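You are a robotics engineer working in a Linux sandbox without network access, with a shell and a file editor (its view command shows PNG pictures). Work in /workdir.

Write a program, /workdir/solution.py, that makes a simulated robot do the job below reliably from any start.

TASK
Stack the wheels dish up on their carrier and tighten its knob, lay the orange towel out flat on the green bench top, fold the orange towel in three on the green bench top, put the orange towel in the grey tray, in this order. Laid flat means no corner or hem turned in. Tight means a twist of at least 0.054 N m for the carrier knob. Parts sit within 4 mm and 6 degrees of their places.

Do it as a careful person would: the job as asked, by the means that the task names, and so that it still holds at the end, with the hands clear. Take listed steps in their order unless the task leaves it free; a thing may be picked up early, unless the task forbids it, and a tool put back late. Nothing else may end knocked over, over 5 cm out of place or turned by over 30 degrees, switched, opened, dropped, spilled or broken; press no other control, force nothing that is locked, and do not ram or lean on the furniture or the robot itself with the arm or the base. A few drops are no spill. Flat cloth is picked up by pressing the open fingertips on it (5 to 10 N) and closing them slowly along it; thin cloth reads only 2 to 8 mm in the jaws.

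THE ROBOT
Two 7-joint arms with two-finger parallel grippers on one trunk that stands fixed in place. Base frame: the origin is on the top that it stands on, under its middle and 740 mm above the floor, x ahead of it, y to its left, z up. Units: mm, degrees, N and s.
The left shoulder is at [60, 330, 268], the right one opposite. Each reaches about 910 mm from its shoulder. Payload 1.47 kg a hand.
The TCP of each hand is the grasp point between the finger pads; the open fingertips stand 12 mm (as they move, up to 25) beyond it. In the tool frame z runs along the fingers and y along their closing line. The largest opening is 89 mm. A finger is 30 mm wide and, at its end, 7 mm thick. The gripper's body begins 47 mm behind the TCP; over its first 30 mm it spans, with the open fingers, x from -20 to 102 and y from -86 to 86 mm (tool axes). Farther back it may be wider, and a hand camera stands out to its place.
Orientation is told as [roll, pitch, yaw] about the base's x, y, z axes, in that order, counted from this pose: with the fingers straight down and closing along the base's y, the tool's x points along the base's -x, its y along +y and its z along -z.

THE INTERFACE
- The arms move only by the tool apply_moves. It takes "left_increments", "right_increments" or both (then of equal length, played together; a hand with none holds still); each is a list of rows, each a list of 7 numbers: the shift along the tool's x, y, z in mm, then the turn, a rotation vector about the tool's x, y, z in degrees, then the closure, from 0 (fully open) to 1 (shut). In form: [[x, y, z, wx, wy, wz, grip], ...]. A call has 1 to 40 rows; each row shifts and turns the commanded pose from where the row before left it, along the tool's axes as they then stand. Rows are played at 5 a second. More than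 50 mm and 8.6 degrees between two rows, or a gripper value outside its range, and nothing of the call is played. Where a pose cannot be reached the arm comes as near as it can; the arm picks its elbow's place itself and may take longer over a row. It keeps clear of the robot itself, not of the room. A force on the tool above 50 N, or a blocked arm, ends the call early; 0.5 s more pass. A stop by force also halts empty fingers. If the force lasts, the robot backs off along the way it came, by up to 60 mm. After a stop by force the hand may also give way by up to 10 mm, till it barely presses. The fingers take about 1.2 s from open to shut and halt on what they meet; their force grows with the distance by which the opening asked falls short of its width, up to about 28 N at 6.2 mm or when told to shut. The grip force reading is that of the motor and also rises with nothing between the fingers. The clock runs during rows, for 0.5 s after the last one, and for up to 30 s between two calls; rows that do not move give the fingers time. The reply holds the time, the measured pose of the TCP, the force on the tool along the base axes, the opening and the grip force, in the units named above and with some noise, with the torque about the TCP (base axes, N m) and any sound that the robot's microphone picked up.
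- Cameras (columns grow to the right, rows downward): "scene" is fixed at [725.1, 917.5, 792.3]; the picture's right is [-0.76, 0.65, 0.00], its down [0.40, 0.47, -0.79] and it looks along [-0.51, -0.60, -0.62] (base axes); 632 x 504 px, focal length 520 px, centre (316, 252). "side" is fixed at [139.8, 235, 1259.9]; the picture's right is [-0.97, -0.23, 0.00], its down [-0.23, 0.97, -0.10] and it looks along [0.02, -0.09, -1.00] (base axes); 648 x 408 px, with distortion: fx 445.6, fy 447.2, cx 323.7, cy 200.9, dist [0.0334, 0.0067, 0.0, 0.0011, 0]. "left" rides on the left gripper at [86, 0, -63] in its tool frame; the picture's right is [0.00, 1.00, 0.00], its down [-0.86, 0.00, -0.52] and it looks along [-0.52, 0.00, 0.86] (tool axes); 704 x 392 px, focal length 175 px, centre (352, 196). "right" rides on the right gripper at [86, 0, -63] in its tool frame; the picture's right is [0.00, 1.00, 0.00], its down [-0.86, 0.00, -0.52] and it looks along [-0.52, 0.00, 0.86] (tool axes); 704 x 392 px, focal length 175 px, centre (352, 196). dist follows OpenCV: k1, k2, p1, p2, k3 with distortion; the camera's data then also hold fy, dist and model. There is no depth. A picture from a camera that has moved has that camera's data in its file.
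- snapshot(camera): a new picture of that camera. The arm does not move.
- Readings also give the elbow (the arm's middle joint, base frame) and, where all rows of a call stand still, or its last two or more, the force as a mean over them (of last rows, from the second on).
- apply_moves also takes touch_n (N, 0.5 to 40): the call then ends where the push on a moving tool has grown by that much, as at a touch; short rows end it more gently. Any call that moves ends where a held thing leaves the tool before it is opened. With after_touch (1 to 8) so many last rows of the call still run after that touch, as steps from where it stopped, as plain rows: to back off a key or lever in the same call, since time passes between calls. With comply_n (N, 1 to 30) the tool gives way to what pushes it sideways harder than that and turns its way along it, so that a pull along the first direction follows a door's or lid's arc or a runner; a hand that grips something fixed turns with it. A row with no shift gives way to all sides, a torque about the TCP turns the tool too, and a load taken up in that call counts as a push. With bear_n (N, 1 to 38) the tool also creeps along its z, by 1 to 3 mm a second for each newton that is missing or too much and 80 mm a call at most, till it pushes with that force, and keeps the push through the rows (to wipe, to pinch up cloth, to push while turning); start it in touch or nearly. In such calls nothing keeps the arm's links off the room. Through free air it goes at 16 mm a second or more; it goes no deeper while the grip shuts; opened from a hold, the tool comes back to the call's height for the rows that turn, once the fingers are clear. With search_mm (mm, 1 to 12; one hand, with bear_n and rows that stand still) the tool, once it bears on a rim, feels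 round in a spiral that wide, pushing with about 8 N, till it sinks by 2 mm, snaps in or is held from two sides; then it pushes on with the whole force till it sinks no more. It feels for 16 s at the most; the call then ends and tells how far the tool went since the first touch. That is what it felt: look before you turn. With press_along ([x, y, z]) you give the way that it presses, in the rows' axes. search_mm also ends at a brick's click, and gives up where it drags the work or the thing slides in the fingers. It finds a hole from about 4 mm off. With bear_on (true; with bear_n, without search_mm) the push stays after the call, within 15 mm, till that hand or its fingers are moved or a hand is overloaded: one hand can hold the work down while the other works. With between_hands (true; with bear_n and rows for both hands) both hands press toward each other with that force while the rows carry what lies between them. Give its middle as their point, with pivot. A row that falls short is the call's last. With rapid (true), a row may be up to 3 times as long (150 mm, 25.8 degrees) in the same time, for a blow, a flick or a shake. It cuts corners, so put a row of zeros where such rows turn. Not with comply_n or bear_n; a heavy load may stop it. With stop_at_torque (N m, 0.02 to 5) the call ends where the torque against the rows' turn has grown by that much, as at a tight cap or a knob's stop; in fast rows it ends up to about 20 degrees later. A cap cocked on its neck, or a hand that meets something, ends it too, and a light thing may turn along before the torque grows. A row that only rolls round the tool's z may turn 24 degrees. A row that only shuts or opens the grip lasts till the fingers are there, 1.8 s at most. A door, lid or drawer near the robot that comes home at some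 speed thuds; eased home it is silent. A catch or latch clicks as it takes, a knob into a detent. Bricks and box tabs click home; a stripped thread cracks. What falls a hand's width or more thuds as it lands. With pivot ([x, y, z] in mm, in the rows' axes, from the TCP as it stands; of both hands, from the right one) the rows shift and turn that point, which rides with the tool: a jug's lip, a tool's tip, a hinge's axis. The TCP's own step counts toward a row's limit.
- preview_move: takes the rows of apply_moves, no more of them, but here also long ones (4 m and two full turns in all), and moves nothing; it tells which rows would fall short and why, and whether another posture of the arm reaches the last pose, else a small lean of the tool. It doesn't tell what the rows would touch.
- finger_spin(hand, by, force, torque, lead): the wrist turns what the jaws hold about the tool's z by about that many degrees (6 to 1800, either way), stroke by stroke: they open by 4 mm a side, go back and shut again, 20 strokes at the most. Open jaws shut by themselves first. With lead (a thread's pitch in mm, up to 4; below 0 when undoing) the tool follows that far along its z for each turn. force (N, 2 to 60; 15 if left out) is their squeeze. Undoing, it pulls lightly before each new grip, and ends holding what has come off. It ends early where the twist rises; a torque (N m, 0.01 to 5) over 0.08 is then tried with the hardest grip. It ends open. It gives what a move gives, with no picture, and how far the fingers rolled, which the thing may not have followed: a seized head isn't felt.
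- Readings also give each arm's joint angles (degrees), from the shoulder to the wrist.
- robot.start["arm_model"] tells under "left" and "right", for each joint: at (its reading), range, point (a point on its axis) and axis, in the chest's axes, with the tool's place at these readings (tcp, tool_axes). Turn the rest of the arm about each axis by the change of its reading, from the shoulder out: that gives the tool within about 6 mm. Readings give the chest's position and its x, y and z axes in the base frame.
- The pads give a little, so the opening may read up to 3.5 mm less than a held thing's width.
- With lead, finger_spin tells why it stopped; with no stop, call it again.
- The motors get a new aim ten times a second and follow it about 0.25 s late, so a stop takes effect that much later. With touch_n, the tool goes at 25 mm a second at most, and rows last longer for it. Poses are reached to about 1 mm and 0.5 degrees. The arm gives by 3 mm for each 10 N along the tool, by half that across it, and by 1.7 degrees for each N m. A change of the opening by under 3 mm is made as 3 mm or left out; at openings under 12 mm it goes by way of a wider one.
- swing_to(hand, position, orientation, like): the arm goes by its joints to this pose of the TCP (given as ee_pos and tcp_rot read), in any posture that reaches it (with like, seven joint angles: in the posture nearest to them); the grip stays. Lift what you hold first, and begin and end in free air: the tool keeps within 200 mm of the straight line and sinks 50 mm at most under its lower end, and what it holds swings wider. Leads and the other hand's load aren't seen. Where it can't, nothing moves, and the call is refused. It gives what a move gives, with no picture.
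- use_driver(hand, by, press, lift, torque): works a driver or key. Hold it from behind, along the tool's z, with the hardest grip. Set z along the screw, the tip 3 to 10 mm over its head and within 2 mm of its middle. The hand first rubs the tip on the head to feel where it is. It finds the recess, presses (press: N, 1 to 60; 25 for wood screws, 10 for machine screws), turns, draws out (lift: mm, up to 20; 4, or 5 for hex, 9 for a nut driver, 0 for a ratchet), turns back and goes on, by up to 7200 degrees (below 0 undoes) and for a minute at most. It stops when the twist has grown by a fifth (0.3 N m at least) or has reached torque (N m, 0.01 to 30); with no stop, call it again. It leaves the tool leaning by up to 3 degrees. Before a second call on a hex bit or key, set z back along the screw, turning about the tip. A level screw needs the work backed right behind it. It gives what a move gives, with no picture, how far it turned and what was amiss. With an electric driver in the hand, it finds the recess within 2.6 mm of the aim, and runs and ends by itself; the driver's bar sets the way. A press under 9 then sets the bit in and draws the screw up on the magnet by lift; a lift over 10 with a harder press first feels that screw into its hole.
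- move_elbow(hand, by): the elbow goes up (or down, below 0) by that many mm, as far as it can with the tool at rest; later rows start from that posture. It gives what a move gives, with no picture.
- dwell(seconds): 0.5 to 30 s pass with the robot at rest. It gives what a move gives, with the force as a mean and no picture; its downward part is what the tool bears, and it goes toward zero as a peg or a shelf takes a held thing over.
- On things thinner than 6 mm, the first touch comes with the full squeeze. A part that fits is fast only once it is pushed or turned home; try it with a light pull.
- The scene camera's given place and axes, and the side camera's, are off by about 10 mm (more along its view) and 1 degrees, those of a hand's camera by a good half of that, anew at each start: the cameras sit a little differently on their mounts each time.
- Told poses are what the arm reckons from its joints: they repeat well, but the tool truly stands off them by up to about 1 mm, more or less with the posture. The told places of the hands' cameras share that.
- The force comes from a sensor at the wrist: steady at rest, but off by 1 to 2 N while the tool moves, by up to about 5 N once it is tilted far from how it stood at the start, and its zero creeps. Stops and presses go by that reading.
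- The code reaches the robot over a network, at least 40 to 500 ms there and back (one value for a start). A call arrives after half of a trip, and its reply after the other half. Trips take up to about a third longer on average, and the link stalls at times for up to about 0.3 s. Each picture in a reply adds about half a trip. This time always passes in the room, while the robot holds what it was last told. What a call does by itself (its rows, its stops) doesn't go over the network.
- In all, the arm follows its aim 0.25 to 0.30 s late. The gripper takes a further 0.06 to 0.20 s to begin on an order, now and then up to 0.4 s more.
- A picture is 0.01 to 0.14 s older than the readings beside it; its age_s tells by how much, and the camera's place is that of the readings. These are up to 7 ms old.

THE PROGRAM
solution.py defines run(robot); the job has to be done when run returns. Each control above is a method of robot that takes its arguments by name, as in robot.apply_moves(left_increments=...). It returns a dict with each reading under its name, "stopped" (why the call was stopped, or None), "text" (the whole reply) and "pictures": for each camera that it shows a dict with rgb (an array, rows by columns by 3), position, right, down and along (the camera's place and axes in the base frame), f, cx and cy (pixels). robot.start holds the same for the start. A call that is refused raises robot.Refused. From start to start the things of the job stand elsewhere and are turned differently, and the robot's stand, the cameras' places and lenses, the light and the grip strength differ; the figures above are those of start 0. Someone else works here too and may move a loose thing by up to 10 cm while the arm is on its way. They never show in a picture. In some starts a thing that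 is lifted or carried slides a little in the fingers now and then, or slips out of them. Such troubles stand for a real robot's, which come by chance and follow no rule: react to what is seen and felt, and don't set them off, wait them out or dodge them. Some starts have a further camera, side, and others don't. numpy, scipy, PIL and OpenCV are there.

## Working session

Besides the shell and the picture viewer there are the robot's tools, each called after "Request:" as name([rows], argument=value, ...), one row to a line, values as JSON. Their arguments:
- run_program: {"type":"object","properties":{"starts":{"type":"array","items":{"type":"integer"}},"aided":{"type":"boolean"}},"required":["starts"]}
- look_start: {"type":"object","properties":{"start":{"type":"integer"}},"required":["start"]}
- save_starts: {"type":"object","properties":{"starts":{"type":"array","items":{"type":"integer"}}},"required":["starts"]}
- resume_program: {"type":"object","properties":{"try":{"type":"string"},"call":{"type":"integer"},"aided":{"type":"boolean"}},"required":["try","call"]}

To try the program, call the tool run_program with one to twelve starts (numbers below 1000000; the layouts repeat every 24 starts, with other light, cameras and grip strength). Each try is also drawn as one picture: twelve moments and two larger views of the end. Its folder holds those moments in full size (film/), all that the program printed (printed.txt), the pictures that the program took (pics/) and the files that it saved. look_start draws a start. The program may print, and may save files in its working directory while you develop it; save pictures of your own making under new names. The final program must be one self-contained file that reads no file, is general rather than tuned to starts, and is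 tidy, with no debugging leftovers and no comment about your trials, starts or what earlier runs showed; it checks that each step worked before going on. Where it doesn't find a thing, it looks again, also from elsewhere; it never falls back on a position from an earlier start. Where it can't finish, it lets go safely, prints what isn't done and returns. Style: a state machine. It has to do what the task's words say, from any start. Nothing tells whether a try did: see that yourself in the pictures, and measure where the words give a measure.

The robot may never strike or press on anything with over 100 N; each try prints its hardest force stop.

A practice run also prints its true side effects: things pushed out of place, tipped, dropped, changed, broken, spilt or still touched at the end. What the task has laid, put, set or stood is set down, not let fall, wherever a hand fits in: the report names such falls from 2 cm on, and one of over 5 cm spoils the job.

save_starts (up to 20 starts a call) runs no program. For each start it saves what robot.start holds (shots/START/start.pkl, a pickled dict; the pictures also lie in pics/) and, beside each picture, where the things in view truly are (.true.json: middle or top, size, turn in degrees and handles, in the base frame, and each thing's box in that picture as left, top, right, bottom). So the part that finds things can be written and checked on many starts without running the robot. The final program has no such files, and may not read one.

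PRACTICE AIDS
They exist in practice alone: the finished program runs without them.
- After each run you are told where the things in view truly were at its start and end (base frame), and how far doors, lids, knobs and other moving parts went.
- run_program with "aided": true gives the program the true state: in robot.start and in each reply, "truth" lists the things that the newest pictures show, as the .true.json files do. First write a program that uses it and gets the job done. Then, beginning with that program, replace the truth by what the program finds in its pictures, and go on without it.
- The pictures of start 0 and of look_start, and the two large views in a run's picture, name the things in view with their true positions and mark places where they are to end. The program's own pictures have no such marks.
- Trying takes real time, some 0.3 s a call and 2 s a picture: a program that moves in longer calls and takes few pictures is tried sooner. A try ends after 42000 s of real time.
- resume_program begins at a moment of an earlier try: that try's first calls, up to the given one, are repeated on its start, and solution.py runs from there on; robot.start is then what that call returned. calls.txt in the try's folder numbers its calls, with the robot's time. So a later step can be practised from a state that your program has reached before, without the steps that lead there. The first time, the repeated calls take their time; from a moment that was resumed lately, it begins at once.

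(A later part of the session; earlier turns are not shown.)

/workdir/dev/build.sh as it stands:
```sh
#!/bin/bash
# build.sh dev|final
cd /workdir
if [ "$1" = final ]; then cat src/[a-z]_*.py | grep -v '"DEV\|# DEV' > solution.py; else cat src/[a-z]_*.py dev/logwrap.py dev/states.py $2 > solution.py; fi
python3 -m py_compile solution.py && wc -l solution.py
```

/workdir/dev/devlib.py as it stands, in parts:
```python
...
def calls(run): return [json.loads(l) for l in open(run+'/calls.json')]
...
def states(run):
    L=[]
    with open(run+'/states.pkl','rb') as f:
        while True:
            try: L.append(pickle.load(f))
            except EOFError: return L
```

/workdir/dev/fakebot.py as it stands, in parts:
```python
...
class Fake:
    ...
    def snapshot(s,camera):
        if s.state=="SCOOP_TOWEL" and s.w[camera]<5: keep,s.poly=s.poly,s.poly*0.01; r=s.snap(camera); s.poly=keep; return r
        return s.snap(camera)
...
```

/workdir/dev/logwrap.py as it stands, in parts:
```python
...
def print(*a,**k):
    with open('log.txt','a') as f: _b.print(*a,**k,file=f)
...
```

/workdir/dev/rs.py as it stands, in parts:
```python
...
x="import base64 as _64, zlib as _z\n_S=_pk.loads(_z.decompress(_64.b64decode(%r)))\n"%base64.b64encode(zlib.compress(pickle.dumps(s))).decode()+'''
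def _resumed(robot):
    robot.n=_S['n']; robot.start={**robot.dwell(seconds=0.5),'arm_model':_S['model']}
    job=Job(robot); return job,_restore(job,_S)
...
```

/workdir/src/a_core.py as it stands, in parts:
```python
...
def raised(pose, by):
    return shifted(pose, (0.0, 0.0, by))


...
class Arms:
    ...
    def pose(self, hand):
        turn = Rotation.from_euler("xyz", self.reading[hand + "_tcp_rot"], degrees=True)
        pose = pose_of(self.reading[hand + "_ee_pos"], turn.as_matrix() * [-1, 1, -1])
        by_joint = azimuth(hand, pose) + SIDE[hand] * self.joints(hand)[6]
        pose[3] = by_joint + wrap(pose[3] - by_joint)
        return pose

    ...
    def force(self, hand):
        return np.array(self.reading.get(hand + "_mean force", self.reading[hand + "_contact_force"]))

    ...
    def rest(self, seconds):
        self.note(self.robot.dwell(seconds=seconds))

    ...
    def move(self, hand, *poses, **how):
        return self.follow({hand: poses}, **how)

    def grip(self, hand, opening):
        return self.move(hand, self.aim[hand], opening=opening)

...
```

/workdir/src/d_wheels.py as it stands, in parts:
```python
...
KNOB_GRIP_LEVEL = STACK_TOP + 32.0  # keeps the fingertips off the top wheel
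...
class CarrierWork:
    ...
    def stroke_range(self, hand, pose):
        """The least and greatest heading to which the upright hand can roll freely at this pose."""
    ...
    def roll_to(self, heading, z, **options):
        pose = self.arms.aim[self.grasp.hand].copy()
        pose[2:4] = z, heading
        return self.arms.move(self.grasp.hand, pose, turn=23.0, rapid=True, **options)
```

```bash
cd /workdir; cat src/b_vision.py
```

```text
# ------------------------------------------------------------------------------------ vision

BENCH_TINT = np.array([0.83, 1.0, 0.78], np.float32)  # red, green and blue, under neutral light
BLUR = 0.8  # pixels by which the mask of a bright thing reaches beyond it
STRAY_LEVEL = 35.0  # about that of the hub of a wheel that has fallen on its edge or onto something


def balanced(image):
    """The image without its camera's colour cast, going by the green bench top."""
    pixels = image[::3, ::3].reshape(-1, 3)
    tints = pixels[pixels[:, 1] > 50.0] / pixels[pixels[:, 1] > 50.0, 1:2]
    bench = tints[(np.abs(tints[:, 0] * tints[:, 2] - 0.62) < 0.16) & (tints[:, 0] < 1.08)]
    return image * BENCH_TINT / np.median(bench, axis=0) if len(bench) > 600 else image


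class View:
    """A picture with its camera, corrected by `mount` (shift and rotation vector, camera axes)."""

    def __init__(self, picture, mount=np.zeros(6)):
        self.picture = picture
        self.position, self.axes = mounted(*told_place(picture), mount)
        self.focal = np.array([picture["f"], picture.get("fy", picture["f"])])
        self.middle = np.array([picture["cx"], picture["cy"]]) - 0.5
        image = cv2.GaussianBlur(np.asarray(picture["rgb"], np.float32), (0, 0), 0.7)
        self.red, self.green, self.blue = cv2.split(balanced(image))

    def project(self, points):
        local = (points - self.position) @ self.axes
        return self.middle + self.focal * local[..., :2] / np.maximum(local[..., 2:], 1.0)

    def on_plane(self, pixels, z):
        """Where the rays through these pixels meet the level z, in plan."""
        flat = (np.asarray(pixels, float) - self.middle) / self.focal
        rays = flat @ self.axes[:, :2].T + self.axes[:, 2]
        return self.position[:2] + rays[..., :2] * (z - self.position[2]) / np.minimum(rays[..., 2:], -1e-3)

    def sample(self, image, points, outside=np.nan):
        pixels = np.clip(self.project(points), -1e4, 1e4).astype(np.float32)
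        grid = pixels.reshape(pixels.shape[0], -1, 2)
        values = cv2.remap(np.asarray(image, np.float32), grid, None, cv2.INTER_LINEAR, borderValue=outside)
        return values.reshape(pixels.shape[:-1])

    def shows(self, points):
        """Whether the points lie within the picture and clear of the hand's own fingers."""
        column, row = np.moveaxis(self.project(points), -1, 0)
        aside, below = np.abs(column - self.middle[0]) / self.focal[0], (row - self.middle[1]) / self.focal[1]
        inside = (np.minimum(column, row) > 2) & (column < self.red.shape[1] - 3) & (row < self.red.shape[0] - 3)
        return inside & ((below < 0.24) | (aside > 0.45 + below))

    def is_above(self, points):
        """Whether the camera looks down on the points steeply enough to place them well."""
        return length(points[..., :2] - self.position[:2]) < 1.7 * self.position[2]

    def greenness(self):
        return np.clip(np.minimum(2 * self.green - self.red - self.blue, 5 * (self.green - self.red)), 0, None)

    def warmth(self):
        return (self.red - self.green - 0.6 * np.maximum(self.green - self.blue, 0)) / (self.red + 15)

    def bench_mask(self):
        return (self.greenness() > 0.17 * self.green + 2) & (self.blue > 0.55 * self.green) & (self.green > 35)

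    def hub_mask(self):
        return (self.blue < 0.72 * self.green - 8) & (self.green > 0.8 * self.red) & (self.green < 1.1 * self.red)

    def knob_mask(self):
        return (self.warmth() > 0.28) & (self.green - self.blue < 0.16 * (self.red - self.blue))

    def dark_mask(self):
        return ~self.bench_mask() & ~self.towel_mask() & (self.green < 135)

    def towel_mask(self):
        return self.warmth() > 0.15


def told_place(picture):
    axes = np.column_stack([picture["right"], picture["down"], picture["along"]])
    return np.array(picture["position"], float), axes


def mounted(position, axes, mount):
    return position + axes @ mount[:3], axes @ Rotation.from_rotvec(mount[3:], degrees=True).as_matrix()


def blobs(mask, least):
    """The pixels (column, row) of each patch of the mask, the largest first."""
    _, labels, stats, _ = cv2.connectedComponentsWithStats(mask.astype(np.uint8))
    sizes = stats[1:, cv2.CC_STAT_AREA]
    return [np.argwhere(labels == index + 1)[:, ::-1] for index in np.argsort(-sizes)[:20] if sizes[index] >= least]


def level_grid(low, high, cell, z):
    x, y = np.meshgrid(np.arange(low[0], high[0], cell), np.arange(low[1], high[1], cell))
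    return np.stack([x, y, np.full_like(x, z)], -1)


Fit = namedtuple("Fit", "centre angle grown share")


def round_rim(radius):
    normals = compass(np.arange(0.0, 360.0, 4.0))
    return radius * normals, normals


def oblong_rim(long_side, short_side):
    points, normals = [], []
    for angle in (0.0, 90.0, 180.0, 270.0):
        for t in np.linspace(-0.85, 0.85, 22):
            points.append((compass(angle) + t * compass(angle + 90)) * [long_side / 2, short_side / 2])
            normals.append(compass(angle))
    return np.array(points), np.array(normals)


def fit_prism(view, feature, rim, heights, centre, angle=0.0, reach=8.0):
    """Fit the silhouette of an upright prism to where `feature` falls off most steeply outward."""
    centre, grown, share = np.array(centre[:2], float), 0.0, 0.0
    for span in (reach, reach / 2, 0.0):
        arms, normals = turned(rim[0], angle), turned(rim[1], angle)
        facing = ((view.position[:2] - centre - arms) * normals).sum(1) > 0
        points = np.column_stack([centre + arms, np.where(facing, *heights)])
        outward = np.column_stack([normals, np.zeros(len(normals))])
        per_mm = np.maximum(length(view.project(points + outward) - view.project(points)), 0.1)
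        offsets = np.maximum(span, 2.5 / per_mm)[:, None] * np.linspace(-1, 1, 41)
        profile = view.sample(feature, points[:, None] + offsets[..., None] * outward[:, None])
        fall = np.nan_to_num(profile[:, :-4] - profile[:, 4:]).clip(0)
        steepest = fall.argmax(1)
        near = np.abs(offsets[:, 2:-2] - offsets[np.arange(len(fall)), steepest + 2][:, None]) * per_mm[:, None] < 2.0
        mass = (fall - 0.5 * fall.max(1, keepdims=True)).clip(0) * near + 1e-9
        found = (mass * offsets[:, 2:-2]).sum(1) / mass.sum(1)
        slope = fall.max(1) / ((offsets[:, 4] - offsets[:, 0]) * per_mm)
        clear = slope > max(0.3 * np.percentile(slope, 75), 2.5)
        if clear.sum() < 12:
            return Fit(centre, angle, grown, 0.0)
        lever = np.radians(arms[:, 0] * normals[:, 1] - arms[:, 1] * normals[:, 0])
        terms = np.column_stack([normals, lever, np.ones(len(normals))])
        change, scale = np.zeros(4), np.maximum(0.5, 0.6 / per_mm)
        for softness in (8.0, 4.0, 2.0, 1.0, 1.0, 1.0):
            weights = clear / scale ** 2 / (1 + ((found - terms @ change) / (softness * scale)) ** 2) ** 2
            prior = np.diag([1e-6, 1e-6, 1e-6, 0.02 * weights.sum() + 1e-6])
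            change = np.linalg.solve(terms.T * weights @ terms + prior, terms.T * weights @ found)
        centre, angle, grown = centre + change[:2], angle + change[2], change[3]
        share = np.mean(clear & (np.abs(found - terms @ change) < 1.6 * scale))
    return Fit(centre, angle, grown, share)


def fit_hub(view, centre, z=HUB_HEIGHT):
    return fit_prism(view, view.red + view.green - 1.5 * view.blue, round_rim(HUB_RADIUS), (z, z), centre, reach=6.0)


def fit_knob(view, centre, z=0.0):
    heights = (z + KNOB_NECK, z + KNOB_HEIGHT)
    return fit_prism(view, view.red - view.green, round_rim(KNOB_RADIUS), heights, centre, reach=6.0)


def fit_foot(view, centre):
    return fit_prism(view, -view.green - 2 * view.greenness(), round_rim(FOOT_RADIUS), (0.0, FOOT_HEIGHT), centre)


class Bench:
    """The outline of the green top, as far as the views show it."""

    def __init__(self, views):
        below = []
        for view in views:
            for patch in blobs(view.bench_mask(), 1500):
                points = view.on_plane(patch, 0.0)
                below.append(points[view.is_above(points)])
        if sum(map(len, below)) < 1500:
            raise Setback("the bench top is not in view")
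        points = np.concatenate(below).astype(np.float32)
        hull = cv2.convexHull(points)
        self.corners, self.area = hull[:, 0].astype(float), cv2.contourArea(hull)
        self.inward = turned(unit(np.roll(self.corners, -1, 0) - self.corners), 90.0)
        self.low, self.high = self.corners.min(0), self.corners.max(0)

    def margin(self, points):
        """How far inside the outline the points lie."""
        return (points[..., :2] @ self.inward.T - (self.corners * self.inward).sum(1)).min(-1)


def ring_share(view, mask, centre, radius, z):
    """How much of a level circle the mask covers."""
    ring = centre + round_rim(radius)[0]
    return view.sample(mask, np.column_stack([ring, np.full(len(ring), z)]), 0.0).mean()


def find_hubs(view, bench, z=HUB_HEIGHT):
    """Fits of the yellow hubs at this level."""
    fits = []
    for patch in blobs(view.hub_mask(), 25):
        points = view.on_plane(patch, z)
        centre = (points.min(0) + points.max(0)) / 2
        if bench.margin(centre) > -10 and 28 < np.ptp(points, axis=0).max() < 65:
            fit = fit_hub(view, centre, z)
            if fit.share > 0.6 and -2.5 < fit.grown < 3.4 and all(length(fit.centre - f.centre) > 30 for f in fits):
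                fits.append(fit)
    return fits


def fit_stray(sightings, near):
    """(misfit in pixels, middle, axes) of a wheel in any attitude, from the pixels of its hub in several views."""
    ways = compass(np.arange(0.0, 360.0, 30.0)).T

    def placed(unknowns):
        return unknowns[:3], Rotation.from_rotvec([*unknowns[3:], 0.0], degrees=True).as_matrix()

    def misses(unknowns):
        (middle, axes), rows = placed(unknowns), []
        for view, pixels in sightings:
            face = middle + math.copysign(HUB_HEIGHT / 2, (view.position - middle) @ axes[:, 2]) * axes[:, 2]
            rim = view.project(face + round_rim(HUB_RADIUS)[0] @ axes[:, :2].T)
            rows.append((rim @ ways).max(0) + BLUR - (pixels @ ways).max(0))
        return np.concatenate(rows)

    guesses = [[*near, STRAY_LEVEL, *(tilt * compass(way))] for tilt, way in product((30.0, 85.0), range(0, 360, 45))]
    best = min((least_squares(misses, guess, loss="soft_l1", max_nfev=30) for guess in guesses), key=lambda fit: fit.cost)
    return np.abs(best.fun).mean(), *placed(best.x)


def patch_middle(mask, near):
    """The pixel in the middle of the mask's patch around the given pixel; NaN where there is none."""
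    whole = cv2.morphologyEx(mask.astype(np.uint8), cv2.MORPH_OPEN, np.ones((2, 2)))
    moments = [cv2.moments(cv2.convexHull(patch.astype(np.float32))) for patch in blobs(whole, 150)]
    middles = [np.array([m["m10"], m["m01"]]) / m["m00"] for m in moments if m["m00"] > 0]
    return next((middle for middle in middles if length(middle - near) < 25.0), np.full(2, np.nan))


def find_knobs(view, bench):
    fits = []
    for patch in blobs(view.knob_mask(), 15):
        points = view.on_plane(patch, KNOB_HEIGHT - 4.0)
        if bench.margin(points.mean(0)) > -10 and 18 < np.ptp(points, axis=0).max() < 75:
            fit = fit_knob(view, points.mean(0))
            red = ring_share(view, view.knob_mask(), fit.centre, 8.0, KNOB_HEIGHT - 4.0)
            on_hub = ring_share(view, view.hub_mask(), fit.centre, 24.0, KNOB_HEIGHT)
            if fit.share > 0.45 and -4.5 < fit.grown < 2.5 and red > 0.7 and on_hub < 0.3:
                fits.append(fit)
    return fits


def wheel_topple(view, centre):
    """By how many quarter turns a wheel is off dish up: the dish is bright, its hollow back is shaded."""
    yellow = view.red + view.green - 2 * view.blue
    rim = max(ring_share(view, yellow, centre, radius, HUB_HEIGHT) for radius in (20.0, 21.0, 22.0, 23.0))
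    return 0 if ring_share(view, yellow, centre, 15.0, HUB_HEIGHT) > 0.83 * rim else 2


def knob_topple(view, centre):
    """By how many quarter turns the knob is off upright, going by where its bore lies in a slanting view."""
    places = level_grid(centre - 10.0, centre + 10.1, 0.5, KNOB_HEIGHT)
    red = view.sample(view.red, places, 0.0)
    around = cv2.morphologyEx(red, cv2.MORPH_CLOSE, cv2.getStructuringElement(cv2.MORPH_ELLIPSE, (19, 19)))
    light = cv2.GaussianBlur(red / (around + 1.0), (0, 0), 2.0)
    beyond, beside = turned(places.reshape(-1, 3)[light.argmin(), :2] - centre, -bearing(centre - view.position[:2]))
    print("DEV bore", np.round([beyond, beside], 1), light.min().round(2))
    if light.min() > 0.7 or abs(beside) > 2.0 or not -3.0 < beyond < 4.5:
        return 1
    return 2 if beyond > 0.7 else 0


def is_foot(view, fit, least_share):
    green = ring_share(view, view.bench_mask(), fit.centre, FOOT_RADIUS - 9.0, FOOT_HEIGHT / 2)
    return fit.share > least_share and -3.5 < fit.grown < 1.5 and green < 0.17 and view.shows(at_height(fit.centre, 0.0))


def count_stack(view, carrier):
    """How many wheels are on the carrier, by the level at which a hub fits over its foot."""
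    misfits = [4.0]
    for count in range(1, WHEEL_COUNT + 1):
        fit = fit_hub(view, carrier, hub_level(count))
        seen = fit.share > 0.45 and ring_share(view, view.hub_mask(), fit.centre, 19.0, hub_level(count)) > 0.4
        misfits.append(0.5 * length(fit.centre - carrier) + abs(fit.grown) if seen else math.inf)
    return int(np.argmin(misfits))


def hangs_askew(view, carrier, count):
    """Whether a hub shows about where the top one of so many belongs, but not as a level circle."""
    fit = fit_hub(view, carrier, hub_level(count))
    is_there = ring_share(view, view.hub_mask(), carrier, 12.0, hub_level(count) + 5.0) > 0.6
    print("DEV hub", round(fit.share, 2), round(fit.grown, 1), length(fit.centre - carrier).round(1), is_there)
    return is_there and (fit.share < 0.7 or fit.grown > 0.0 and fit.grown + length(fit.centre - carrier) > 3.2)


def hub_level(count):
    """Height of the top hub when so many wheels are on the carrier."""
    return FOOT_HEIGHT + (count - 1) * WHEEL_HEIGHT + HUB_HEIGHT


def shape_match(evidence, shape, cell):
    """At each cell of a plan, the mean evidence within the shape less that just around it."""
    reach = cell * math.ceil((length(np.array(shape.half)) + shape.radius + 22.0) / cell)
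    gap = shape.gap(level_grid((-reach, -reach), (reach + 1, reach + 1), cell, 0.0))
    inside, around = gap < 0, (gap >= 0) & (gap < 22.0)
    return cv2.filter2D(evidence, -1, inside / inside.sum() - around / around.sum(), borderType=cv2.BORDER_CONSTANT)


def find_carriers(view, bench):
    """Fits of the carrier's dark round foot, bare or under its wheels."""
    cell = 3.0
    grid = level_grid(bench.low, bench.high, cell, 0.0)
    dark = view.dark_mask()
    covered = np.minimum(view.sample(dark, grid, 0.0), view.sample(dark, grid + [0, 0, FOOT_HEIGHT], 0.0))
    match = shape_match(covered * (bench.margin(grid) > 0), Block((0, 0), FOOT_RADIUS - 2.0, 0.0), cell)
    places = list(grid[(match == cv2.dilate(match, np.ones((15, 15)))) & (match > 0.55) & view.shows(grid)][:12])
    places += [fit.centre for count in range(WHEEL_COUNT) for fit in find_hubs(view, bench, hub_level(count + 1))]
    fits = [fit_foot(view, place) for place in places
            if min(block.gap(place) for block in TRUNK + PEDESTALS) > FOOT_RADIUS - 10]
    return [fit for fit in fits if is_foot(view, fit, 0.57)]


def find_towels(view, bench):
    fits = []
    for patch in blobs(view.towel_mask(), 300):
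        points = view.on_plane(patch, 10.0)
        points = points[bench.margin(points) > 0]
        if len(points) > len(patch) / 2 and cv2.contourArea(cv2.convexHull(points.astype(np.float32))) > 6000.0:
            fits.append(Fit(points.mean(0), 0.0, 0.0, min(len(points) / 8000.0, 1.0)))
    return fits


def tray_outline(tray):
    return Block(tray.centre, 0.0, TRAY_HEIGHT, (TRAY_LENGTH / 2, TRAY_WIDTH / 2), tray.angle)


def tray_walls(tray):
    sides = ((TRAY_LENGTH, TRAY_WIDTH), (TRAY_WIDTH, TRAY_LENGTH)) * 2
    return [Block(tray.centre + compass(tray.angle + 90.0 * index) * (across / 2 - 2.5), 3.0, TRAY_HEIGHT,
                  (2.5, along / 2), tray.angle + 90.0 * index) for index, (across, along) in enumerate(sides)]


def find_trays(view, bench):
    cell = 6.0
    grid = level_grid(bench.low, bench.high, cell, TRAY_HEIGHT - 5)
    grey = ~view.bench_mask() & (view.green > 40) & (np.abs(view.red - view.blue) < 0.3 * view.green)
    evidence = view.sample(grey + 0.6 * view.towel_mask() - view.bench_mask(), grid, 0.0) * (bench.margin(grid) > 0)
    best = (-math.inf, None, None)
    for angle in np.arange(-90.0, 90.0, 4.0):
        match = shape_match(evidence, tray_outline(Fit((0, 0), angle, 0.0, 0.0)), cell)
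        if match.max() > best[0]:
            best = (match.max(), grid.reshape(-1, 3)[match.argmax()], angle)
    fit = fit_prism(view, -150 * view.greenness() / (view.green + 20), oblong_rim(TRAY_LENGTH, TRAY_WIDTH),
                    (0.0, TRAY_HEIGHT), best[1], best[2], reach=20.0)
    return [fit] if best[0] > 1.1 and fit.share > 0.5 and abs(fit.grown) < 8.0 else []


Corner = namedtuple("Corner", "point inward angle arms merit index")
Tip = namedtuple("Tip", "point way bluntness")
Oblong = namedtuple("Oblong", "centre angle length width")


def oblong_corners(oblong, inset=0.0):
    """Far left, far right, near left and near right corner, looking along the oblong's angle."""
    half = np.array([oblong.length, oblong.width]) / 2 - inset
    return oblong.centre + turned(np.array([(1, 1), (1, -1), (-1, 1), (-1, -1)]) * half, oblong.angle)


class Outline:
    """The towel's outline in plan, counterclockwise, as one view shows it."""

    STEP = 2.0

    def __init__(self, view, near, z=2.0):
        grid = level_grid(near - 330.0, near + 330.0, 1.0, z)
        mask = (view.sample(view.warmth(), grid, -1.0) > 0.12).astype(np.uint8)
        loops = cv2.findContours(mask, cv2.RETR_EXTERNAL, cv2.CHAIN_APPROX_NONE)[0]
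        loop = max(loops, key=cv2.contourArea, default=None)
        if loop is None or cv2.contourArea(loop) < 6000.0:
            raise Setback("the towel is not where it was")
        closed = np.concatenate([loop[:1, 0], loop[::-1, 0]]) + grid[0, 0, :2]
        run = np.concatenate([[0.0], np.cumsum(length(np.diff(closed, axis=0)))])
        points = np.stack([np.interp(np.arange(0.0, run[-1], self.STEP), run, axis) for axis in closed.T], -1)
        self.points = (np.roll(points, 1, 0) + 2 * points + np.roll(points, -1, 0)) / 4
        self.area = cv2.contourArea(loop)
        self.is_whole = view.shows(np.column_stack([points, np.full(len(points), z)])).all()
        centre, sides, angle = cv2.minAreaRect(self.points.astype(np.float32))
        self.box = Oblong(np.array(centre), wrap(angle + 90.0 * (sides[1] > sides[0]), 180.0), max(sides), min(sides))

    def depth(self, point):
        """How far inside the outline the point lies."""
        return cv2.pointPolygonTest(self.points.astype(np.float32), tuple(map(float, point[:2])), True)

    def tip(self, way):
        """The point that lies farthest along the bearing."""
        return self.points[(self.points @ compass(way)).argmax()]

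    def square_tip(self, way):
        """The square corner that the two sides would make along this diagonal, and how far the cloth falls short of it."""
        tip, sides = self.tip(way), compass(way + np.array([-45.0, 45.0]))
        lack = ((self.points[length(self.points - tip) < 60.0] - tip) @ sides.T).max(0) @ sides
        return Tip(tip + lack, way, lack @ compass(way))

    def shortfalls(self, one, two):
        """How far the outline falls short of the straight line between two of its points, all along it."""
        return np.array([-self.depth(point) for point in resampled([one, two], 25)])

    def is_still_in(self, view, near):
        """Whether a later view shows this outline around the given point."""
        points = level_grid(near - 48.0, near + 49.0, 6.0, 2.0).reshape(-1, 3)
        depths = np.array([self.depth(point) for point in points])
        parallax = 8.0 if self.area > 0.85 * self.box.length * self.box.width else 18.0
        telling = view.shows(points) & (np.abs(depths) > parallax)
        cloth = view.sample(view.towel_mask(), points, 0.0) > 0.5
        return cloth[telling & (depths > 0)].sum() >= 0.75 * (telling & (depths > 0)).sum() and (
            cloth[telling & (depths < 0)].sum() <= 0.3 * (telling & (depths < 0)).sum())

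    def corners(self):
        """The tips of the outline; their merit is near 1 where they look like a corner of the cloth."""
        points = self.points
        turn = wrap(bearing(np.roll(points, -9, 0) - points) - bearing(points - np.roll(points, 9, 0)))
        peaks = (turn > 32.0) & (turn == np.max([np.roll(turn, by) for by in range(-8, 9)], axis=0))
        corners = []
        for index in np.flatnonzero(peaks):
            sides = [points[(index + way * np.arange(2, 46)) % len(points)] for way in (1, -1)]
            arms = [unit(side[10] - side[1]) for side in sides]
            straight = [self.straight_run(side) for side in sides]
            angle = (bearing(arms[1]) - bearing(arms[0])) % 360.0
            merit = math.exp(-((angle - 88.0) / 26.0) ** 2) * (0.3 + 0.4 * min(straight) + 0.3 * max(straight))
            corners.append(Corner(points[index], compass(bearing(arms[0]) + angle / 2), angle, arms, merit, index))
        return corners

    @staticmethod
    def straight_run(side):
        """The part of a stretch of outline that runs straight from its start."""
        for end in range(4, len(side)):
            if np.abs((side[:end] - side[0]) @ turned(unit(side[end] - side[0]), 90.0)).max() > 2.5:
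                return end / len(side)
        return 1.0


class HandEye:
    """Works out how the hand cameras really sit, from hubs seen from several poses."""

    SPREAD = np.array([6.0, 6.0, 8.0, 0.8, 0.8, 0.8])

    def __init__(self):
        self.mount = {hand: np.zeros(6) for hand in HANDS}
        self.marks = {hand: [] for hand in HANDS}
        self.sightings = {hand: [] for hand in HANDS}

    def is_known(self, hand):
        return len(self.sightings[hand]) >= 2 * len(self.marks[hand]) + 2

    def learn(self, hand, view, fits):
        marks = self.marks[hand]
        for fit in fits:
            if fit.share < 0.85:
                continue
            gate = (0.03 if self.is_known(hand) else 0.12) * length(at_height(fit.centre, 0) - view.position)
            gaps = [length(mark - fit.centre) for mark in marks] + [gate]
            index = int(np.argmin(gaps))
            if index == len(marks):
                marks.append(fit.centre)
            pixel = view.project(at_height(fit.centre, HUB_HEIGHT))
            self.sightings[hand].append((index, *told_place(view.picture), pixel))
        if len(self.sightings[hand]) > len(marks):
            self.solve(hand, view)

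    def solve(self, hand, lens):
        index, positions, axes, pixels = (np.array(column) for column in zip(*self.sightings[hand]))

        def misses(unknowns):
            places, turns = mounted(positions, axes, unknowns[:6])
            hubs = np.column_stack([unknowns[6:].reshape(-1, 2)[index], np.full(len(index), HUB_HEIGHT)])
            local = ((hubs - places)[:, None] @ turns)[:, 0]
            miss = (lens.middle + lens.focal * local[:, :2] / local[:, 2:] - pixels) / (0.25 + 40.0 / local[:, 2:])
            return np.concatenate([miss.ravel(), unknowns[:6] / self.SPREAD])

        guess = np.concatenate([self.mount[hand], np.ravel(self.marks[hand])])
        answer = least_squares(misses, guess, loss="soft_l1", f_scale=2.0, max_nfev=25).x
        self.mount[hand], self.marks[hand] = answer[:6], list(answer[6:].reshape(-1, 2))
```

```bash
cd /workdir; python3 - <<'E'
import sys; sys.path.insert(0,'/workdir/dev')
from devlib import *
for s in range(288,300):
    C=calls(f'/workdir/runs/038_start{s}')
    for i,c in enumerate(C):
        if c['name']=='finger_spin':
            r=c['r']; print(s,c['n'],r['stopped'],'|',[l for l in r['text'].split('\n') if 'roll' in l or 'twist' in l][:1] if s==288 else '')
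    tr=[(c['n'],[x['turn'] if 'turn' in x else x.get('turned') for x in c['r'].get('truth') or [] if x['name']=='wheel carrier']) for c in C if c['name']=='snapshot']
    if s in (298,299): print([(n,t[0]) for n,t in tr if t][::4])
E
```

```text
288 174 the twist at the wrist rose to the torque asked for | ['fingers rolled: 64.0']
289 237 the twist at the wrist rose to the torque asked for | 
290 177 the twist at the wrist rose to the torque asked for | 
291 160 the twist at the wrist rose to the torque asked for | 
292 210 the twist at the wrist rose to the torque asked for | 
293 177 the twist at the wrist rose to the torque asked for | 
294 136 the twist at the wrist rose to the torque asked for | 
295 141 the twist at the wrist rose to the torque asked for | 
296 150 the twist at the wrist rose to the torque asked for | 
297 157 the twist at the wrist rose to the torque asked for | 
298 138 the twist at the wrist rose to the torque asked for | 
[(3, None), (10, None), (19, None), (27, None), (42, None), (54, None), (69, None), (82, None), (97, None), (141, None), (171, None), (192, None), (207, None), (224, None), (243, None)]
299 155 the twist at the wrist rose to the torque asked for | 
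[(3, None), (9, None), (17, None), (25, None), (41, None), (53, None), (67, None), (80, None), (94, None), (158, None), (197, None), (218, None), (237, None), (258, None), (281, None), (305, None), (323, None)]
```

```bash
cd /workdir; python3 - <<'E'
import sys; sys.path.insert(0,'/workdir/dev')
from devlib import *
for s in (298,299,297):
    C=calls(f'/workdir/runs/038_start{s}'); ST=states(f'/workdir/runs/038_start{s}')
    print([(x['state'],x['n']) for x in ST if 'KNOB' in x['state']])
    last=None; out=[]
    for c in C:
        t=[x for x in c['r'].get('truth') or [] if x['name']=='wheel carrier']
        if t:
            if last is None: print(t[0].keys())
            a=[v for k,v in t[0].items() if 'turn' in k or 'yaw' in k][0]
            if last is None or abs(a-last)>2: out.append((c['n'],a))
            last=a
    print(s,out)
    k=[x['n'] for x in ST if x['state']=='START_KNOB'][-1]
    for c in C[k:k+40]:
        if c['name']=='snapshot': break
        r=c['r']; h='left' if 'left_increments' in c.get('k',c.get('args',{})) or c.get('k',c.get('args',{})).get('hand')=='left' else 'right'
        print('  ',c['n'],c['name'],(r['stopped'] or '')[:60],r[h+'_ee_pos'][2],r[h+'_contact_force'],r[h+'_wrist_torque'][2],r[h+'_gripper_width'])
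    break
E
```

```text
[('START_KNOB', 107), ('TIGHTEN_KNOB', 136)]
dict_keys(['name', 'centre', 'size', 'yaw', 'tilt', 'foot_top_z'])
298 [(0, 18.0), (138, -91.0)]
   107 apply_moves  238.8 [0.1, 0.2, 0.1] 0.0 88.8
   108 apply_moves  238.8 [-0.1, 0.2, 0.1] 0.01 88.8
   109 apply_moves  238.8 [0.0, 0.1, -0.1] 0.01 88.8
   110 apply_moves stopped in row 10 (left hand): the force on the tool changed 238.9 [0.1, 0.4, -0.1] 0.0 88.8
   111 apply_moves  238.9 [-0.1, 0.1, -0.1] 0.01 88.8
   112 apply_moves  238.8 [0.0, 0.1, 0.1] 0.0 88.8
   113 apply_moves  238.8 [0.2, 0.3, -0.1] 0.0 88.8
   114 apply_moves  238.8 [0.1, 0.1, -0.1] 0.0 88.8
   115 apply_moves  238.9 [0.2, 0.1, -0.2] 0.0 88.8
   116 apply_moves  238.8 [0.3, 0.2, -0.2] 0.0 88.8
   117 apply_moves  238.8 [0.2, 0.0, 0.1] 0.01 88.8
   118 apply_moves  238.9 [0.5, 0.0, 0.1] 0.0 88.8
   119 apply_moves  238.9 [-0.1, -0.1, 0.0] 0.0 88.8
   120 apply_moves  238.8 [0.0, -0.2, -0.2] 0.0 88.8
   121 apply_moves  238.8 [0.2, 0.0, 0.1] 0.0 88.8
   122 apply_moves  238.8 [-0.1, 0.3, -0.1] 0.01 88.8
   123 apply_moves  238.9 [0.3, 0.2, 0.2] 0.0 88.8
   124 apply_moves  238.8 [0.2, 0.3, -0.2] 0.0 88.8
   125 apply_moves  238.8 [-0.1, 0.2, 0.0] 0.0 88.8
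   126 apply_moves  238.8 [0.1, 0.2, 0.0] 0.0 88.8
   127 apply_moves  238.9 [0.2, 0.0, 0.3] 0.0 88.8
   128 apply_moves  238.8 [0.1, 0.1, 0.0] 0.01 88.8
   129 apply_moves  238.8 [0.2, 0.3, 0.0] 0.0 88.8
   130 apply_moves  238.8 [0.0, 0.3, 0.1] 0.0 88.8
   131 apply_moves  238.9 [0.4, 0.2, 0.0] 0.0 88.8
   132 apply_moves  238.8 [-0.1, 0.0, 0.1] 0.0 88.8
   133 apply_moves  238.8 [0.2, 0.2, 0.5] 0.0 88.8
   134 apply_moves  238.8 [0.2, 0.3, -0.2] 0.0 88.8
   135 apply_moves  238.9 [0.2, 0.4, 0.2] 0.0 88.8
   136 apply_moves  238.8 [-0.1, 0.0, 0.1] 0.01 88.8
   137 apply_moves  238.8 [-0.1, 0.2, 0.1] 0.0 88.8
   138 finger_spin the twist at the wrist rose to the torque asked for 238.8 [0.3, 0.4, -0.1] 0.0 88.8
   139 apply_moves  238.8 [0.2, 0.2, -0.1] 0.0 88.8
   140 apply_moves  238.8 [0.2, 0.0, 0.1] 0.0 88.8
```

```bash
cd /workdir; python3 - <<'E'
import sys; sys.path.insert(0,'/workdir/dev')
from devlib import *
for s in range(288,300):
    C=calls(f'/workdir/runs/038_start{s}'); ST=states(f'/workdir/runs/038_start{s}')
    k=[x['n'] for x in ST if x['state']=='START_KNOB'][-1]; out=[]
    f=[c for c in C if c['name']=='finger_spin'][-1]
    h=min(('left','right'),key=lambda h:f['r'][h+'_ee_pos'][2])
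    for c in C[k:f['n']+1]:
        r=c['r']
        if c['name']!='snapshot' and (abs(r[h+'_wrist_torque'][2])>0.03 or 'orque' in (r['stopped'] or '')): out.append((c['n'],r[h+'_wrist_torque'][2],r[h+'_contact_force'][2]))
    ys=[[x['yaw'] for x in c['r'].get('truth') or [] if x['name']=='wheel carrier'] for c in C]
    b=[y[0] for y in ys[:k] if y][-1]; a=[y[0] for y in ys[f['n']:] if y][0]
    print(s,b,a,out,f['r'].get('fingers rolled'),round(f['r']['clock']-C[f['n']-1]['r']['clock'],1))
E
```

```text
288 -33.0 -37.0 [(174, 0.02, 0.1)] 64.0 14.8
289 -47.0 -59.0 [(237, -0.02, 0.0)] 63.0 15.5
290 82.0 58.0 [(177, 0.01, 0.5)] 84.0 15.0
291 125.0 105.0 [(160, 0.01, 0.2)] 63.0 15.8
292 163.0 151.0 [(210, 0.02, -0.2)] 63.0 15.1
293 -73.0 -92.0 [(177, -0.01, -0.1)] 62.0 15.2
294 119.0 105.0 [(136, 0.01, -0.2)] 63.0 15.1
295 156.0 156.0 [(141, -0.01, 0.4)] 42.0 14.6
296 95.0 94.0 [(150, -0.01, -0.2)] 61.0 14.5
297 -38.0 -76.0 [(157, 0.01, 0.3)] 86.0 15.0
298 18.0 -91.0 [(138, -0.01, -0.2)] 522.0 49.4
299 16.0 -65.0 [(155, 0.02, -0.2)] 161.0 17.2
```

```bash
cd /workdir; python3 - <<'E'
import sys; sys.path.insert(0,'/workdir/dev')
from devlib import *
for s in (298,295):
    C=calls(f'/workdir/runs/038_start{s}')
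    f=[c for c in C if c['name']=='finger_spin'][-1]
    print(f['r']['text'][-900:])
    for c in C[f['n']-1:f['n']+6]:
        t=[x for x in c['r'].get('truth') or [] if 'knob' in x['name'] or 'carrier' in x['name']]
        if t: print(c['n'],c['name'],t)
E
ls runs/038_start298; grep -il 'knob' NOTES* notes* dev/*.md 2>/dev/null
```

```text
clock: 289.8
left_ee_pos: [314.6, -73.6, 147.1]
left_tcp_rot: [0.0, 0.6, 124.9]
left_contact_force: [0.0, 0.5, -0.2]
left_mean force: [-0.13, 0.58, -0.2]
left_wrist_torque: [-0.08, -0.01, -0.01]
left_gripper_width: 44.4
left_finger_force: 0.0
left_joint angles: [30.2, 7.5, 28.2, 123.2, -4.7, 49.7, 6.2]
left_elbow: [120.0, 265.8, 552.9]
right_ee_pos: [359.8, -639.6, 238.8]
right_tcp_rot: [0.1, -0.1, 134.3]
right_contact_force: [0.3, 0.4, -0.1]
right_mean force: [0.21, 0.23, 0.06]
right_wrist_torque: [-0.07, 0.05, 0.0]
right_gripper_width: 88.8
right_finger_force: 0.0
right_joint angles: [-24.3, -8.1, -20.5, 123.4, -3.3, 64.4, 2.5]
right_elbow: [59.0, -349.9, 564.9]
chest position: [0.1, -0.1, 267.9]
chest axes: [[1.0, 0.0, 0.0], [0.0, 1.0, 0.0], [0.0, 0.0, 1.0]]
fingers rolled: 522.0
strokes: 6
stopped: the twist at the wrist rose to the torque asked for
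137 apply_moves [{'name': 'wheel carrier', 'centre': [314.0, -75.0, 64.0], 'size': [90.0, 90.0, 127.0], 'yaw': 15.0, 'tilt': 0, 'foot_top_z': [0.0, 127.0]}, {'name': 'carrier knob', 'centre': [314.0, -75.0, 126.0], 'size': [30.0, 30.0, 18.0], 'yaw': 110.0, 'tilt': 0, 'foot_top_z': [117.0, 135.0]}]
138 finger_spin [{'name': 'wheel carrier', 'centre': [314.0, -73.0, 64.0], 'size': [90.0, 90.0, 127.0], 'yaw': -91.0, 'tilt': 0, 'foot_top_z': [0.0, 127.0]}, {'name': 'carrier knob', 'centre': [314.0, -73.0, 126.0], 'size': [30.0, 30.0, 18.0], 'yaw': -69.0, 'tilt': 0, 'foot_top_z': [117.0, 135.0]}]
139 apply_moves [{'name': 'wheel carrier', 'centre': [314.0, -73.0, 64.0], 'size': [90.0, 90.0, 127.0], 'yaw': -91.0, 'tilt': 0, 'foot_top_z': [0.0, 127.0]}, {'name': 'carrier knob', 'centre': [314.0, -73.0, 126.0], 'size': [30.0, 30.0, 18.0], 'yaw': -69.0, 'tilt': 0, 'foot_top_z': [117.0, 135.0]}]
140 apply_moves [{'name': 'wheel carrier', 'centre': [314.0, -73.0, 64.0], 'size': [90.0, 90.0, 127.0], 'yaw': -91.0, 'tilt': 0, 'foot_top_z': [0.0, 127.0]}, {'name': 'carrier knob', 'centre': [314.0, -73.0, 126.0], 'size': [30.0, 30.0, 18.0], 'yaw': -69.0, 'tilt': 0, 'foot_top_z': [117.0, 135.0]}]
141 snapshot [{'name': 'wheel carrier', 'centre': [314.0, -73.0, 64.0], 'size': [90.0, 90.0, 127.0], 'yaw': -91.0, 'tilt': 0, 'foot_top_z': [0.0, 127.0]}, {'name': 'carrier knob', 'centre': [314.0, -73.0, 126.0], 'size': [30.0, 30.0, 18.0], 'yaw': -69.0, 'tilt': 0, 'foot_top_z': [117.0, 135.0]}]
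142 apply_moves [{'name': 'wheel carrier', 'centre': [314.0, -73.0, 64.0], 'size': [90.0, 90.0, 127.0], 'yaw': -91.0, 'tilt': 0, 'foot_top_z': [0.0, 127.0]}, {'name': 'carrier knob', 'centre': [314.0, -73.0, 126.0], 'size': [30.0, 30.0, 18.0], 'yaw': -69.0, 'tilt': 0, 'foot_top_z': [117.0, 135.0]}]
143 snapshot [{'name': 'wheel carrier', 'centre': [314.0, -73.0, 64.0], 'size': [90.0, 90.0, 127.0], 'yaw': -91.0, 'tilt': 0, 'foot_top_z': [0.0, 127.0]}, {'name': 'carrier knob', 'centre': [314.0, -73.0, 126.0], 'size': [30.0, 30.0, 18.0], 'yaw': -69.0, 'tilt': 0, 'foot_top_z': [117.0, 135.0]}]
clock: 260.2
left_ee_pos: [419.0, 277.9, 148.9]
left_tcp_rot: [0.0, 0.1, 169.8]
left_contact_force: [-0.9, 0.2, 0.4]
left_mean force: [-0.9, 0.28, 0.5]
left_wrist_torque: [-0.04, -0.16, -0.01]
left_gripper_width: 44.3
left_finger_force: 0.1
left_joint angles: [-5.2, -14.6, 13.3, 145.8, 4.5, 48.4, -5.5]
left_elbow: [36.9, 316.0, 563.7]
right_ee_pos: [359.0, -639.0, 239.7]
right_tcp_rot: [-0.1, 0.0, 134.1]
right_contact_force: [-0.2, 0.0, 0.2]
right_mean force: [-0.11, 0.07, 0.13]
right_wrist_torque: [-0.01, -0.01, -0.01]
right_gripper_width: 88.9
right_finger_force: 0.1
right_joint angles: [13.2, -14.4, -55.0, 123.4, -12.8, 65.5, 10.4]
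right_elbow: [26.8, -382.0, 559.0]
chest position: [0.0, 0.0, 267.9]
chest axes: [[1.0, 0.0, 0.0], [0.0, 1.0, 0.0], [0.0, 0.0, 1.0]]
fingers rolled: 42.0
strokes: 2
stopped: the twist at the wrist rose to the torque asked for
140 apply_moves [{'name': 'wheel carrier', 'centre': [419.0, 278.0, 64.0], 'size': [90.0, 90.0, 127.0], 'yaw': 156.0, 'tilt': 0, 'foot_top_z': [0.0, 127.0]}, {'name': 'carrier knob', 'centre': [419.0, 278.0, 126.0], 'size': [30.0, 30.0, 18.0], 'yaw': 31.0, 'tilt': 0, 'foot_top_z': [117.0, 135.0]}]
141 finger_spin [{'name': 'wheel carrier', 'centre': [419.0, 278.0, 64.0], 'size': [90.0, 90.0, 127.0], 'yaw': 156.0, 'tilt': 0, 'foot_top_z': [0.0, 127.0]}, {'name': 'carrier knob', 'centre': [419.0, 278.0, 126.0], 'size': [30.0, 30.0, 18.0], 'yaw': -31.0, 'tilt': 0, 'foot_top_z': [117.0, 135.0]}]
142 apply_moves [{'name': 'wheel carrier', 'centre': [419.0, 278.0, 64.0], 'size': [90.0, 90.0, 127.0], 'yaw': 156.0, 'tilt': 0, 'foot_top_z': [0.0, 127.0]}, {'name': 'carrier knob', 'centre': [419.0, 278.0, 126.0], 'size': [30.0, 30.0, 18.0], 'yaw': -31.0, 'tilt': 0, 'foot_top_z': [117.0, 135.0]}]
143 apply_moves [{'name': 'wheel carrier', 'centre': [419.0, 278.0, 64.0], 'size': [90.0, 90.0, 127.0], 'yaw': 156.0, 'tilt': 0, 'foot_top_z': [0.0, 127.0]}, {'name': 'carrier knob', 'centre': [419.0, 278.0, 126.0], 'size': [30.0, 30.0, 18.0], 'yaw': -31.0, 'tilt': 0, 'foot_top_z': [117.0, 135.0]}]
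144 snapshot [{'name': 'wheel carrier', 'centre': [419.0, 278.0, 64.0], 'size': [90.0, 90.0, 127.0], 'yaw': 156.0, 'tilt': 0, 'foot_top_z': [0.0, 127.0]}, {'name': 'carrier knob', 'centre': [419.0, 278.0, 126.0], 'size': [30.0, 30.0, 18.0], 'yaw': -31.0, 'tilt': 0, 'foot_top_z': [117.0, 135.0]}]
145 apply_moves [{'name': 'wheel carrier', 'centre': [419.0, 278.0, 64.0], 'size': [90.0, 90.0, 127.0], 'yaw': 156.0, 'tilt': 0, 'foot_top_z': [0.0, 127.0]}, {'name': 'carrier knob', 'centre': [419.0, 278.0, 126.0], 'size': [30.0, 30.0, 18.0], 'yaw': -31.0, 'tilt': 0, 'foot_top_z': [117.0, 135.0]}]
146 swing_to [{'name': 'wheel carrier', 'centre': [419.0, 278.0, 64.0], 'size': [90.0, 90.0, 127.0], 'yaw': 156.0, 'tilt': 0, 'foot_top_z': [0.0, 127.0]}, {'name': 'carrier knob', 'centre': [419.0, 278.0, 126.0], 'size': [30.0, 30.0, 18.0], 'yaw': -31.0, 'tilt': 0, 'foot_top_z': [117.0, 135.0]}]
calls.json
calls.txt
film
film.png
log.txt
pics
printed.txt
solution.py
states.pkl
```

```bash
cd /workdir; python3 - <<'E'
import sys; sys.path.insert(0,'/workdir/dev')
from devlib import *
out=[]
for run in sorted(glob.glob('/workdir/runs/0[23]*_start*')):
    try: C=calls(run)
    except Exception as e: continue
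    fs=[c for c in C if c['name']=='finger_spin' and 'r' in c and c['r']]
    if fs: out.append((run[-12:].replace('_start','/').strip('/'),[(int(c['r'].get('fingers rolled',-1)),'' if 'twist' in (c['r']['stopped'] or '') else (c['r']['stopped'] or 'none')[:30]) for c in fs]))
print(len(out))
print(sorted(sum(a for a,_ in o[1]) for o in out))
print([o for o in out if len(o[1])>1 or o[1][0][1] or o[1][0][0]>200])
E
cat dev/rs.py; ls dev; ls dev/x* 2>/dev/null
```

```text
81
[32, 40, 40, 40, 41, 41, 41, 41, 42, 60, 61, 61, 61, 62, 62, 62, 62, 62, 62, 62, 62, 62, 62, 63, 63, 63, 63, 63, 63, 63, 63, 63, 63, 63, 63, 63, 63, 63, 63, 63, 63, 63, 63, 63, 63, 63, 63, 63, 63, 64, 64, 64, 64, 64, 82, 83, 83, 84, 84, 84, 85, 85, 86, 86, 86, 86, 87, 89, 161, 161, 180, 228, 279, 288, 332, 343, 357, 368, 434, 522, 551]
[('020/104', [(332, '')]), ('020/108', [(31, ''), (1, '')]), ('020/115', [(228, '')]), ('023/109', [(343, '')]), ('031/194', [(357, '')]), ('031/197', [(288, '')]), ('031/199', [(434, '')]), ('033/204', [(84, ''), (1, '')]), ('033/210', [(81, ''), (1, '')]), ('033/217', [(551, '')]), ('037/271', [(368, '')]), ('037/280', [(279, '')]), ('038/298', [(522, '')])]
"""rs.py RUN_startS call [xfile]: dev build that goes on from the state saved at that call"""
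import sys,pickle,base64,os,json,zlib
run='/workdir/runs/'+sys.argv[1]; S=[]
with open(run+'/states.pkl','rb') as f:
    while True:
        try: S.append(pickle.load(f))
        except EOFError: break
if len(sys.argv)<3: print(' '.join('%s#%d'%(s['state'],s['n']) for s in S)); sys.exit()
s=[s for s in S if s['n']==int(sys.argv[2])][0]
first=json.loads(open(run+'/calls.json').readline())['r']; s['model']=first.get('arm_model') or json.load(open('/workdir/dev/mounts.json'))['model']
x="import base64 as _64, zlib as _z\n_S=_pk.loads(_z.decompress(_64.b64decode(%r)))\n"%base64.b64encode(zlib.compress(pickle.dumps(s))).decode()+'''
def _resumed(robot):
    robot.n=_S['n']; robot.start={**robot.dwell(seconds=0.5),'arm_model':_S['model']}
    job=Job(robot); return job,_restore(job,_S)
def _go(job,state,until=(),steps=200,seconds=900):
    t0=job.cell.arms.reading['clock']
    for k in range(steps):
        print('DEV',state.name,job.robot.n,job.cell.arms.reading['clock'],job.cell.stacked,job.cell.carrier); state=job.step(state)
        if state is State.DONE or state.name in until or job.cell.arms.reading['clock']>t0+seconds: break
    print('DEV end',state.name,job.robot.n); return state
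def _run(robot):
    _go(*_resumed(robot),**%s)
'''%(os.environ.get('GO','{}'))
if len(sys.argv)>3: x+=open(sys.argv[3]).read()
open('/workdir/tmp/x.py','w').write(x); os.system('/workdir/dev/build.sh dev /workdir/tmp/x.py'); print(s['state'])
askew.py
at.py
base0.py
brief.py
build.sh
chiral.py
corner.py
devlib.py
dry.py
dryall.sh
dryx.py
e1.py
e2.py
e3.py
e4.py
e5.py
ear.py
ed.py
fake.py
fakebot.py
falls.py
flats.py
folded.py
foldmove.py
fromstate.py
held.py
jumps.py
knob.py
leans.py
leant.py
lifts.py
logwrap.py
mont.py
mounts.json
ops.py
parts.py
pinch.py
plan.py
repick.py
replay.py
resume.py
rooms.py
rs.py
scoops.py
share.py
short.py
show.py
slips.py
sn.py
spin.py
states.py
story.py
stowlean.py
stowpics.py
stows.py
stowseq.py
stowtab.py
stowways.py
stray.py
strays.py
tale.py
threads.py
tops.py
tops2.py
traypath.py
traypics.py
trays.py
tuck.py
turns.py
vis.py
wallfit.py
walls.py
x10.py
x11.py
x6.py
x7.py
x8.py
x9.py
xb.sh
xv.sh
zoom.py
dev/x10.py
dev/x11.py
dev/x6.py
dev/x7.py
dev/x8.py
dev/x9.py
dev/xb.sh
dev/xv.sh
```

```bash
cd /workdir; cat > dev/x12.py <<'E'
def _run(robot):
    job,state=_resumed(robot); w=job.carrier; arms=w.arms; hand=w.grasp.hand
    def yaws(r): return [x['yaw'] for x in r.get('truth') or [] if 'carrier' in x['name']]
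    def tq(n=6):
        v=[]
        for _ in range(n): arms.rest(0.5); v.append(arms.reading[hand+'_wrist_torque'][2])
        return np.round(v,2).tolist(), round(float(np.mean(v)),3)
    last,first=w.stroke_range(hand,arms.aim[hand]); print('range',last,first)
    w.roll_to(first,KNOB_GRIP_LEVEL); print('zero',tq())
    arms.grip(hand,0.0); print('gripped',tq(),arms.force(hand))
    def turn(n,by):
        out=[]
        for _ in range(n):
            p=arms.aim[hand].copy(); p[3]-=by; arms.move(hand,p,turn=4.0)
            out.append((arms.reading[hand+'_wrist_torque'][2],round(arms.force(hand)[2],1)))
        robot.snapshot(camera=hand); arms.rest(0.5); print(out,yaws(arms.reading))
    turn(12,8.0); turn(12,4.0); print('held',tq())
    for level in (0.05,0.06,0.07,0.08):
        arms.grip(hand,44.0); w.roll_to(first,KNOB_GRIP_LEVEL); arms.grip(hand,0.0)
        p=arms.aim[hand].copy(); p[3]-=40; s=arms.move(hand,p,turn=2.0,stop_at_torque=level)
        print(level,(s or '')[:40],round(first-arms.pose(hand)[3],1),arms.reading[hand+'_wrist_torque'][2],arms.force(hand))
    arms.grip(hand,44.0); w.roll_to(first,KNOB_GRIP_LEVEL); arms.grip(hand,0.0); turn(1,0.0)
    arms.move(hand,raised(arms.aim[hand],-1.8)); print('pressed',arms.force(hand),tq(3))
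    turn(8,3.0); print('held',tq())
E
python3 dev/rs.py 038_start298 136 dev/x12.py
```

```text
2607 solution.py
TIGHTEN_KNOB
```

Request:
resume_program(try="038_start298", call=136, aided=true)

```text
start 298: the program ran to its end; ended at 343 s after 91 calls; force stops 0; side effects: rw knob is still touched; picture: runs/039_start298/film.png
truly, at the start (base frame, mm): wheel carrier middle [314.0, -74.0, 64.0], turned 18.0 degrees; dish wheel middle [460.0, -14.0, 13.0], turned -151.0 degrees; dish wheel middle [161.0, 174.0, 13.0], turned -10.0 degrees; dish wheel middle [311.0, 78.0, 13.0], turned -50.0 degrees; dish wheel middle [83.0, 80.0, 13.0], turned 122.0 degrees; carrier knob middle [406.0, 182.0, 9.0], turned -40.0 degrees; orange towel middle [340.0, -302.0, 17.0], its own corners [[316.0, -372.0, 1.0], [247.0, -277.0, 1.0], [495.0, -272.0, 1.0], [403.0, -429.0, 14.0]], 36% lying open; green bench top top [180.0, -220.0, 0.0], turned 90.0 degrees; grey tray top [308.0, -615.0, 4.0], turned 111.0 degrees; grey tray middle [308.0, -615.0, 13.0], turned 111.0 degrees
truly, at the end (base frame, mm): wheel carrier middle [316.0, -73.0, 64.0], turned -81.0 degrees; dish wheel middle [315.0, -74.0, 53.0], turned 109.0 degrees; dish wheel middle [316.0, -73.0, 79.0], turned -108.0 degrees; dish wheel middle [316.0, -74.0, 27.0], turned -150.0 degrees; dish wheel middle [316.0, -74.0, 105.0], turned 23.0 degrees; carrier knob middle [316.0, -73.0, 126.0], turned -61.0 degrees; orange towel middle [340.0, -302.0, 17.0], its own corners [[316.0, -372.0, 1.0], [247.0, -277.0, 1.0], [495.0, -272.0, 1.0], [403.0, -429.0, 14.0]], 36% lying open; green bench top top [180.0, -220.0, 0.0], turned 90.0 degrees; grey tray top [308.0, -615.0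, 4.0], turned 111.0 degrees; grey tray middle [308.0, -615.0, 13.0], turned 111.0 degrees
```

```bash
cd /workdir; cat runs/039_start298/log.txt | cut -c1-600 | sed 's/np.float64//g'
```

```text
range -210.88885606507375 95.11114393492625
zero ([-0.01, -0.01, -0.01, -0.01, -0.01, 0.0], -0.008)
gripped ([0.0, 0.0, 0.0, 0.0, 0.0, -0.01], -0.002) [-2.05  0.12 -0.08]
[(-0.01, (-0.2)), (0.0, (0.0)), (-0.01, (-0.1)), (0.0, (0.0)), (-0.01, (0.0)), (0.0, (0.3)), (0.04, (0.2)), (0.05, (-0.1)), (0.08, (-0.1)), (0.15, (0.0)), (0.09, (0.0)), (0.2, (0.3))] [-6.0, 15.0]
[(0.19, (0.5)), (0.19, (0.0)), (0.15, (-0.1)), (0.12, (0.1)), (0.13, (-0.1)), (0.14, (-0.1)), (0.15, (-0.1)), (0.11, (-0.3)), (0.14, (0.0)), (0.11, (-0.1)), (0.14, (0.1)), (0.15, (-0.1))] [-54.0, -33.0]
held ([0.09, 0.08, 0.08, 0.07, 0.06, 0.06], 0.073)
0.05 stopped in row 3 (left hand): the torque 1.3 -0.09 [ 0.   1.2 -0.4]
0.06 stopped in row 2 (left hand): the torque 0.0 -0.05 [ 0.5  0.4 -0.1]
0.07 stopped in row 2 (left hand): the torque 0.3 -0.09 [0.3 0.8 0. ]
0.08 stopped in row 3 (left hand): the torque 1.3 -0.1 [0.1 1.  0. ]
[(-0.01, (-0.2))] [-61.0, -39.0]
pressed [-0.5  2.7  4.3] ([-0.01, -0.01, 0.0], -0.007)
[(0.28, (4.2)), (0.34, (3.7)), (0.26, (3.5)), (0.23, (3.8)), (0.32, (4.0)), (0.19, (3.8)), (0.21, (3.7)), (0.21, (5.3))] [-81.0, -60.0]
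held ([0.17, 0.17, 0.18, 0.15, 0.15, 0.14], 0.16)
```

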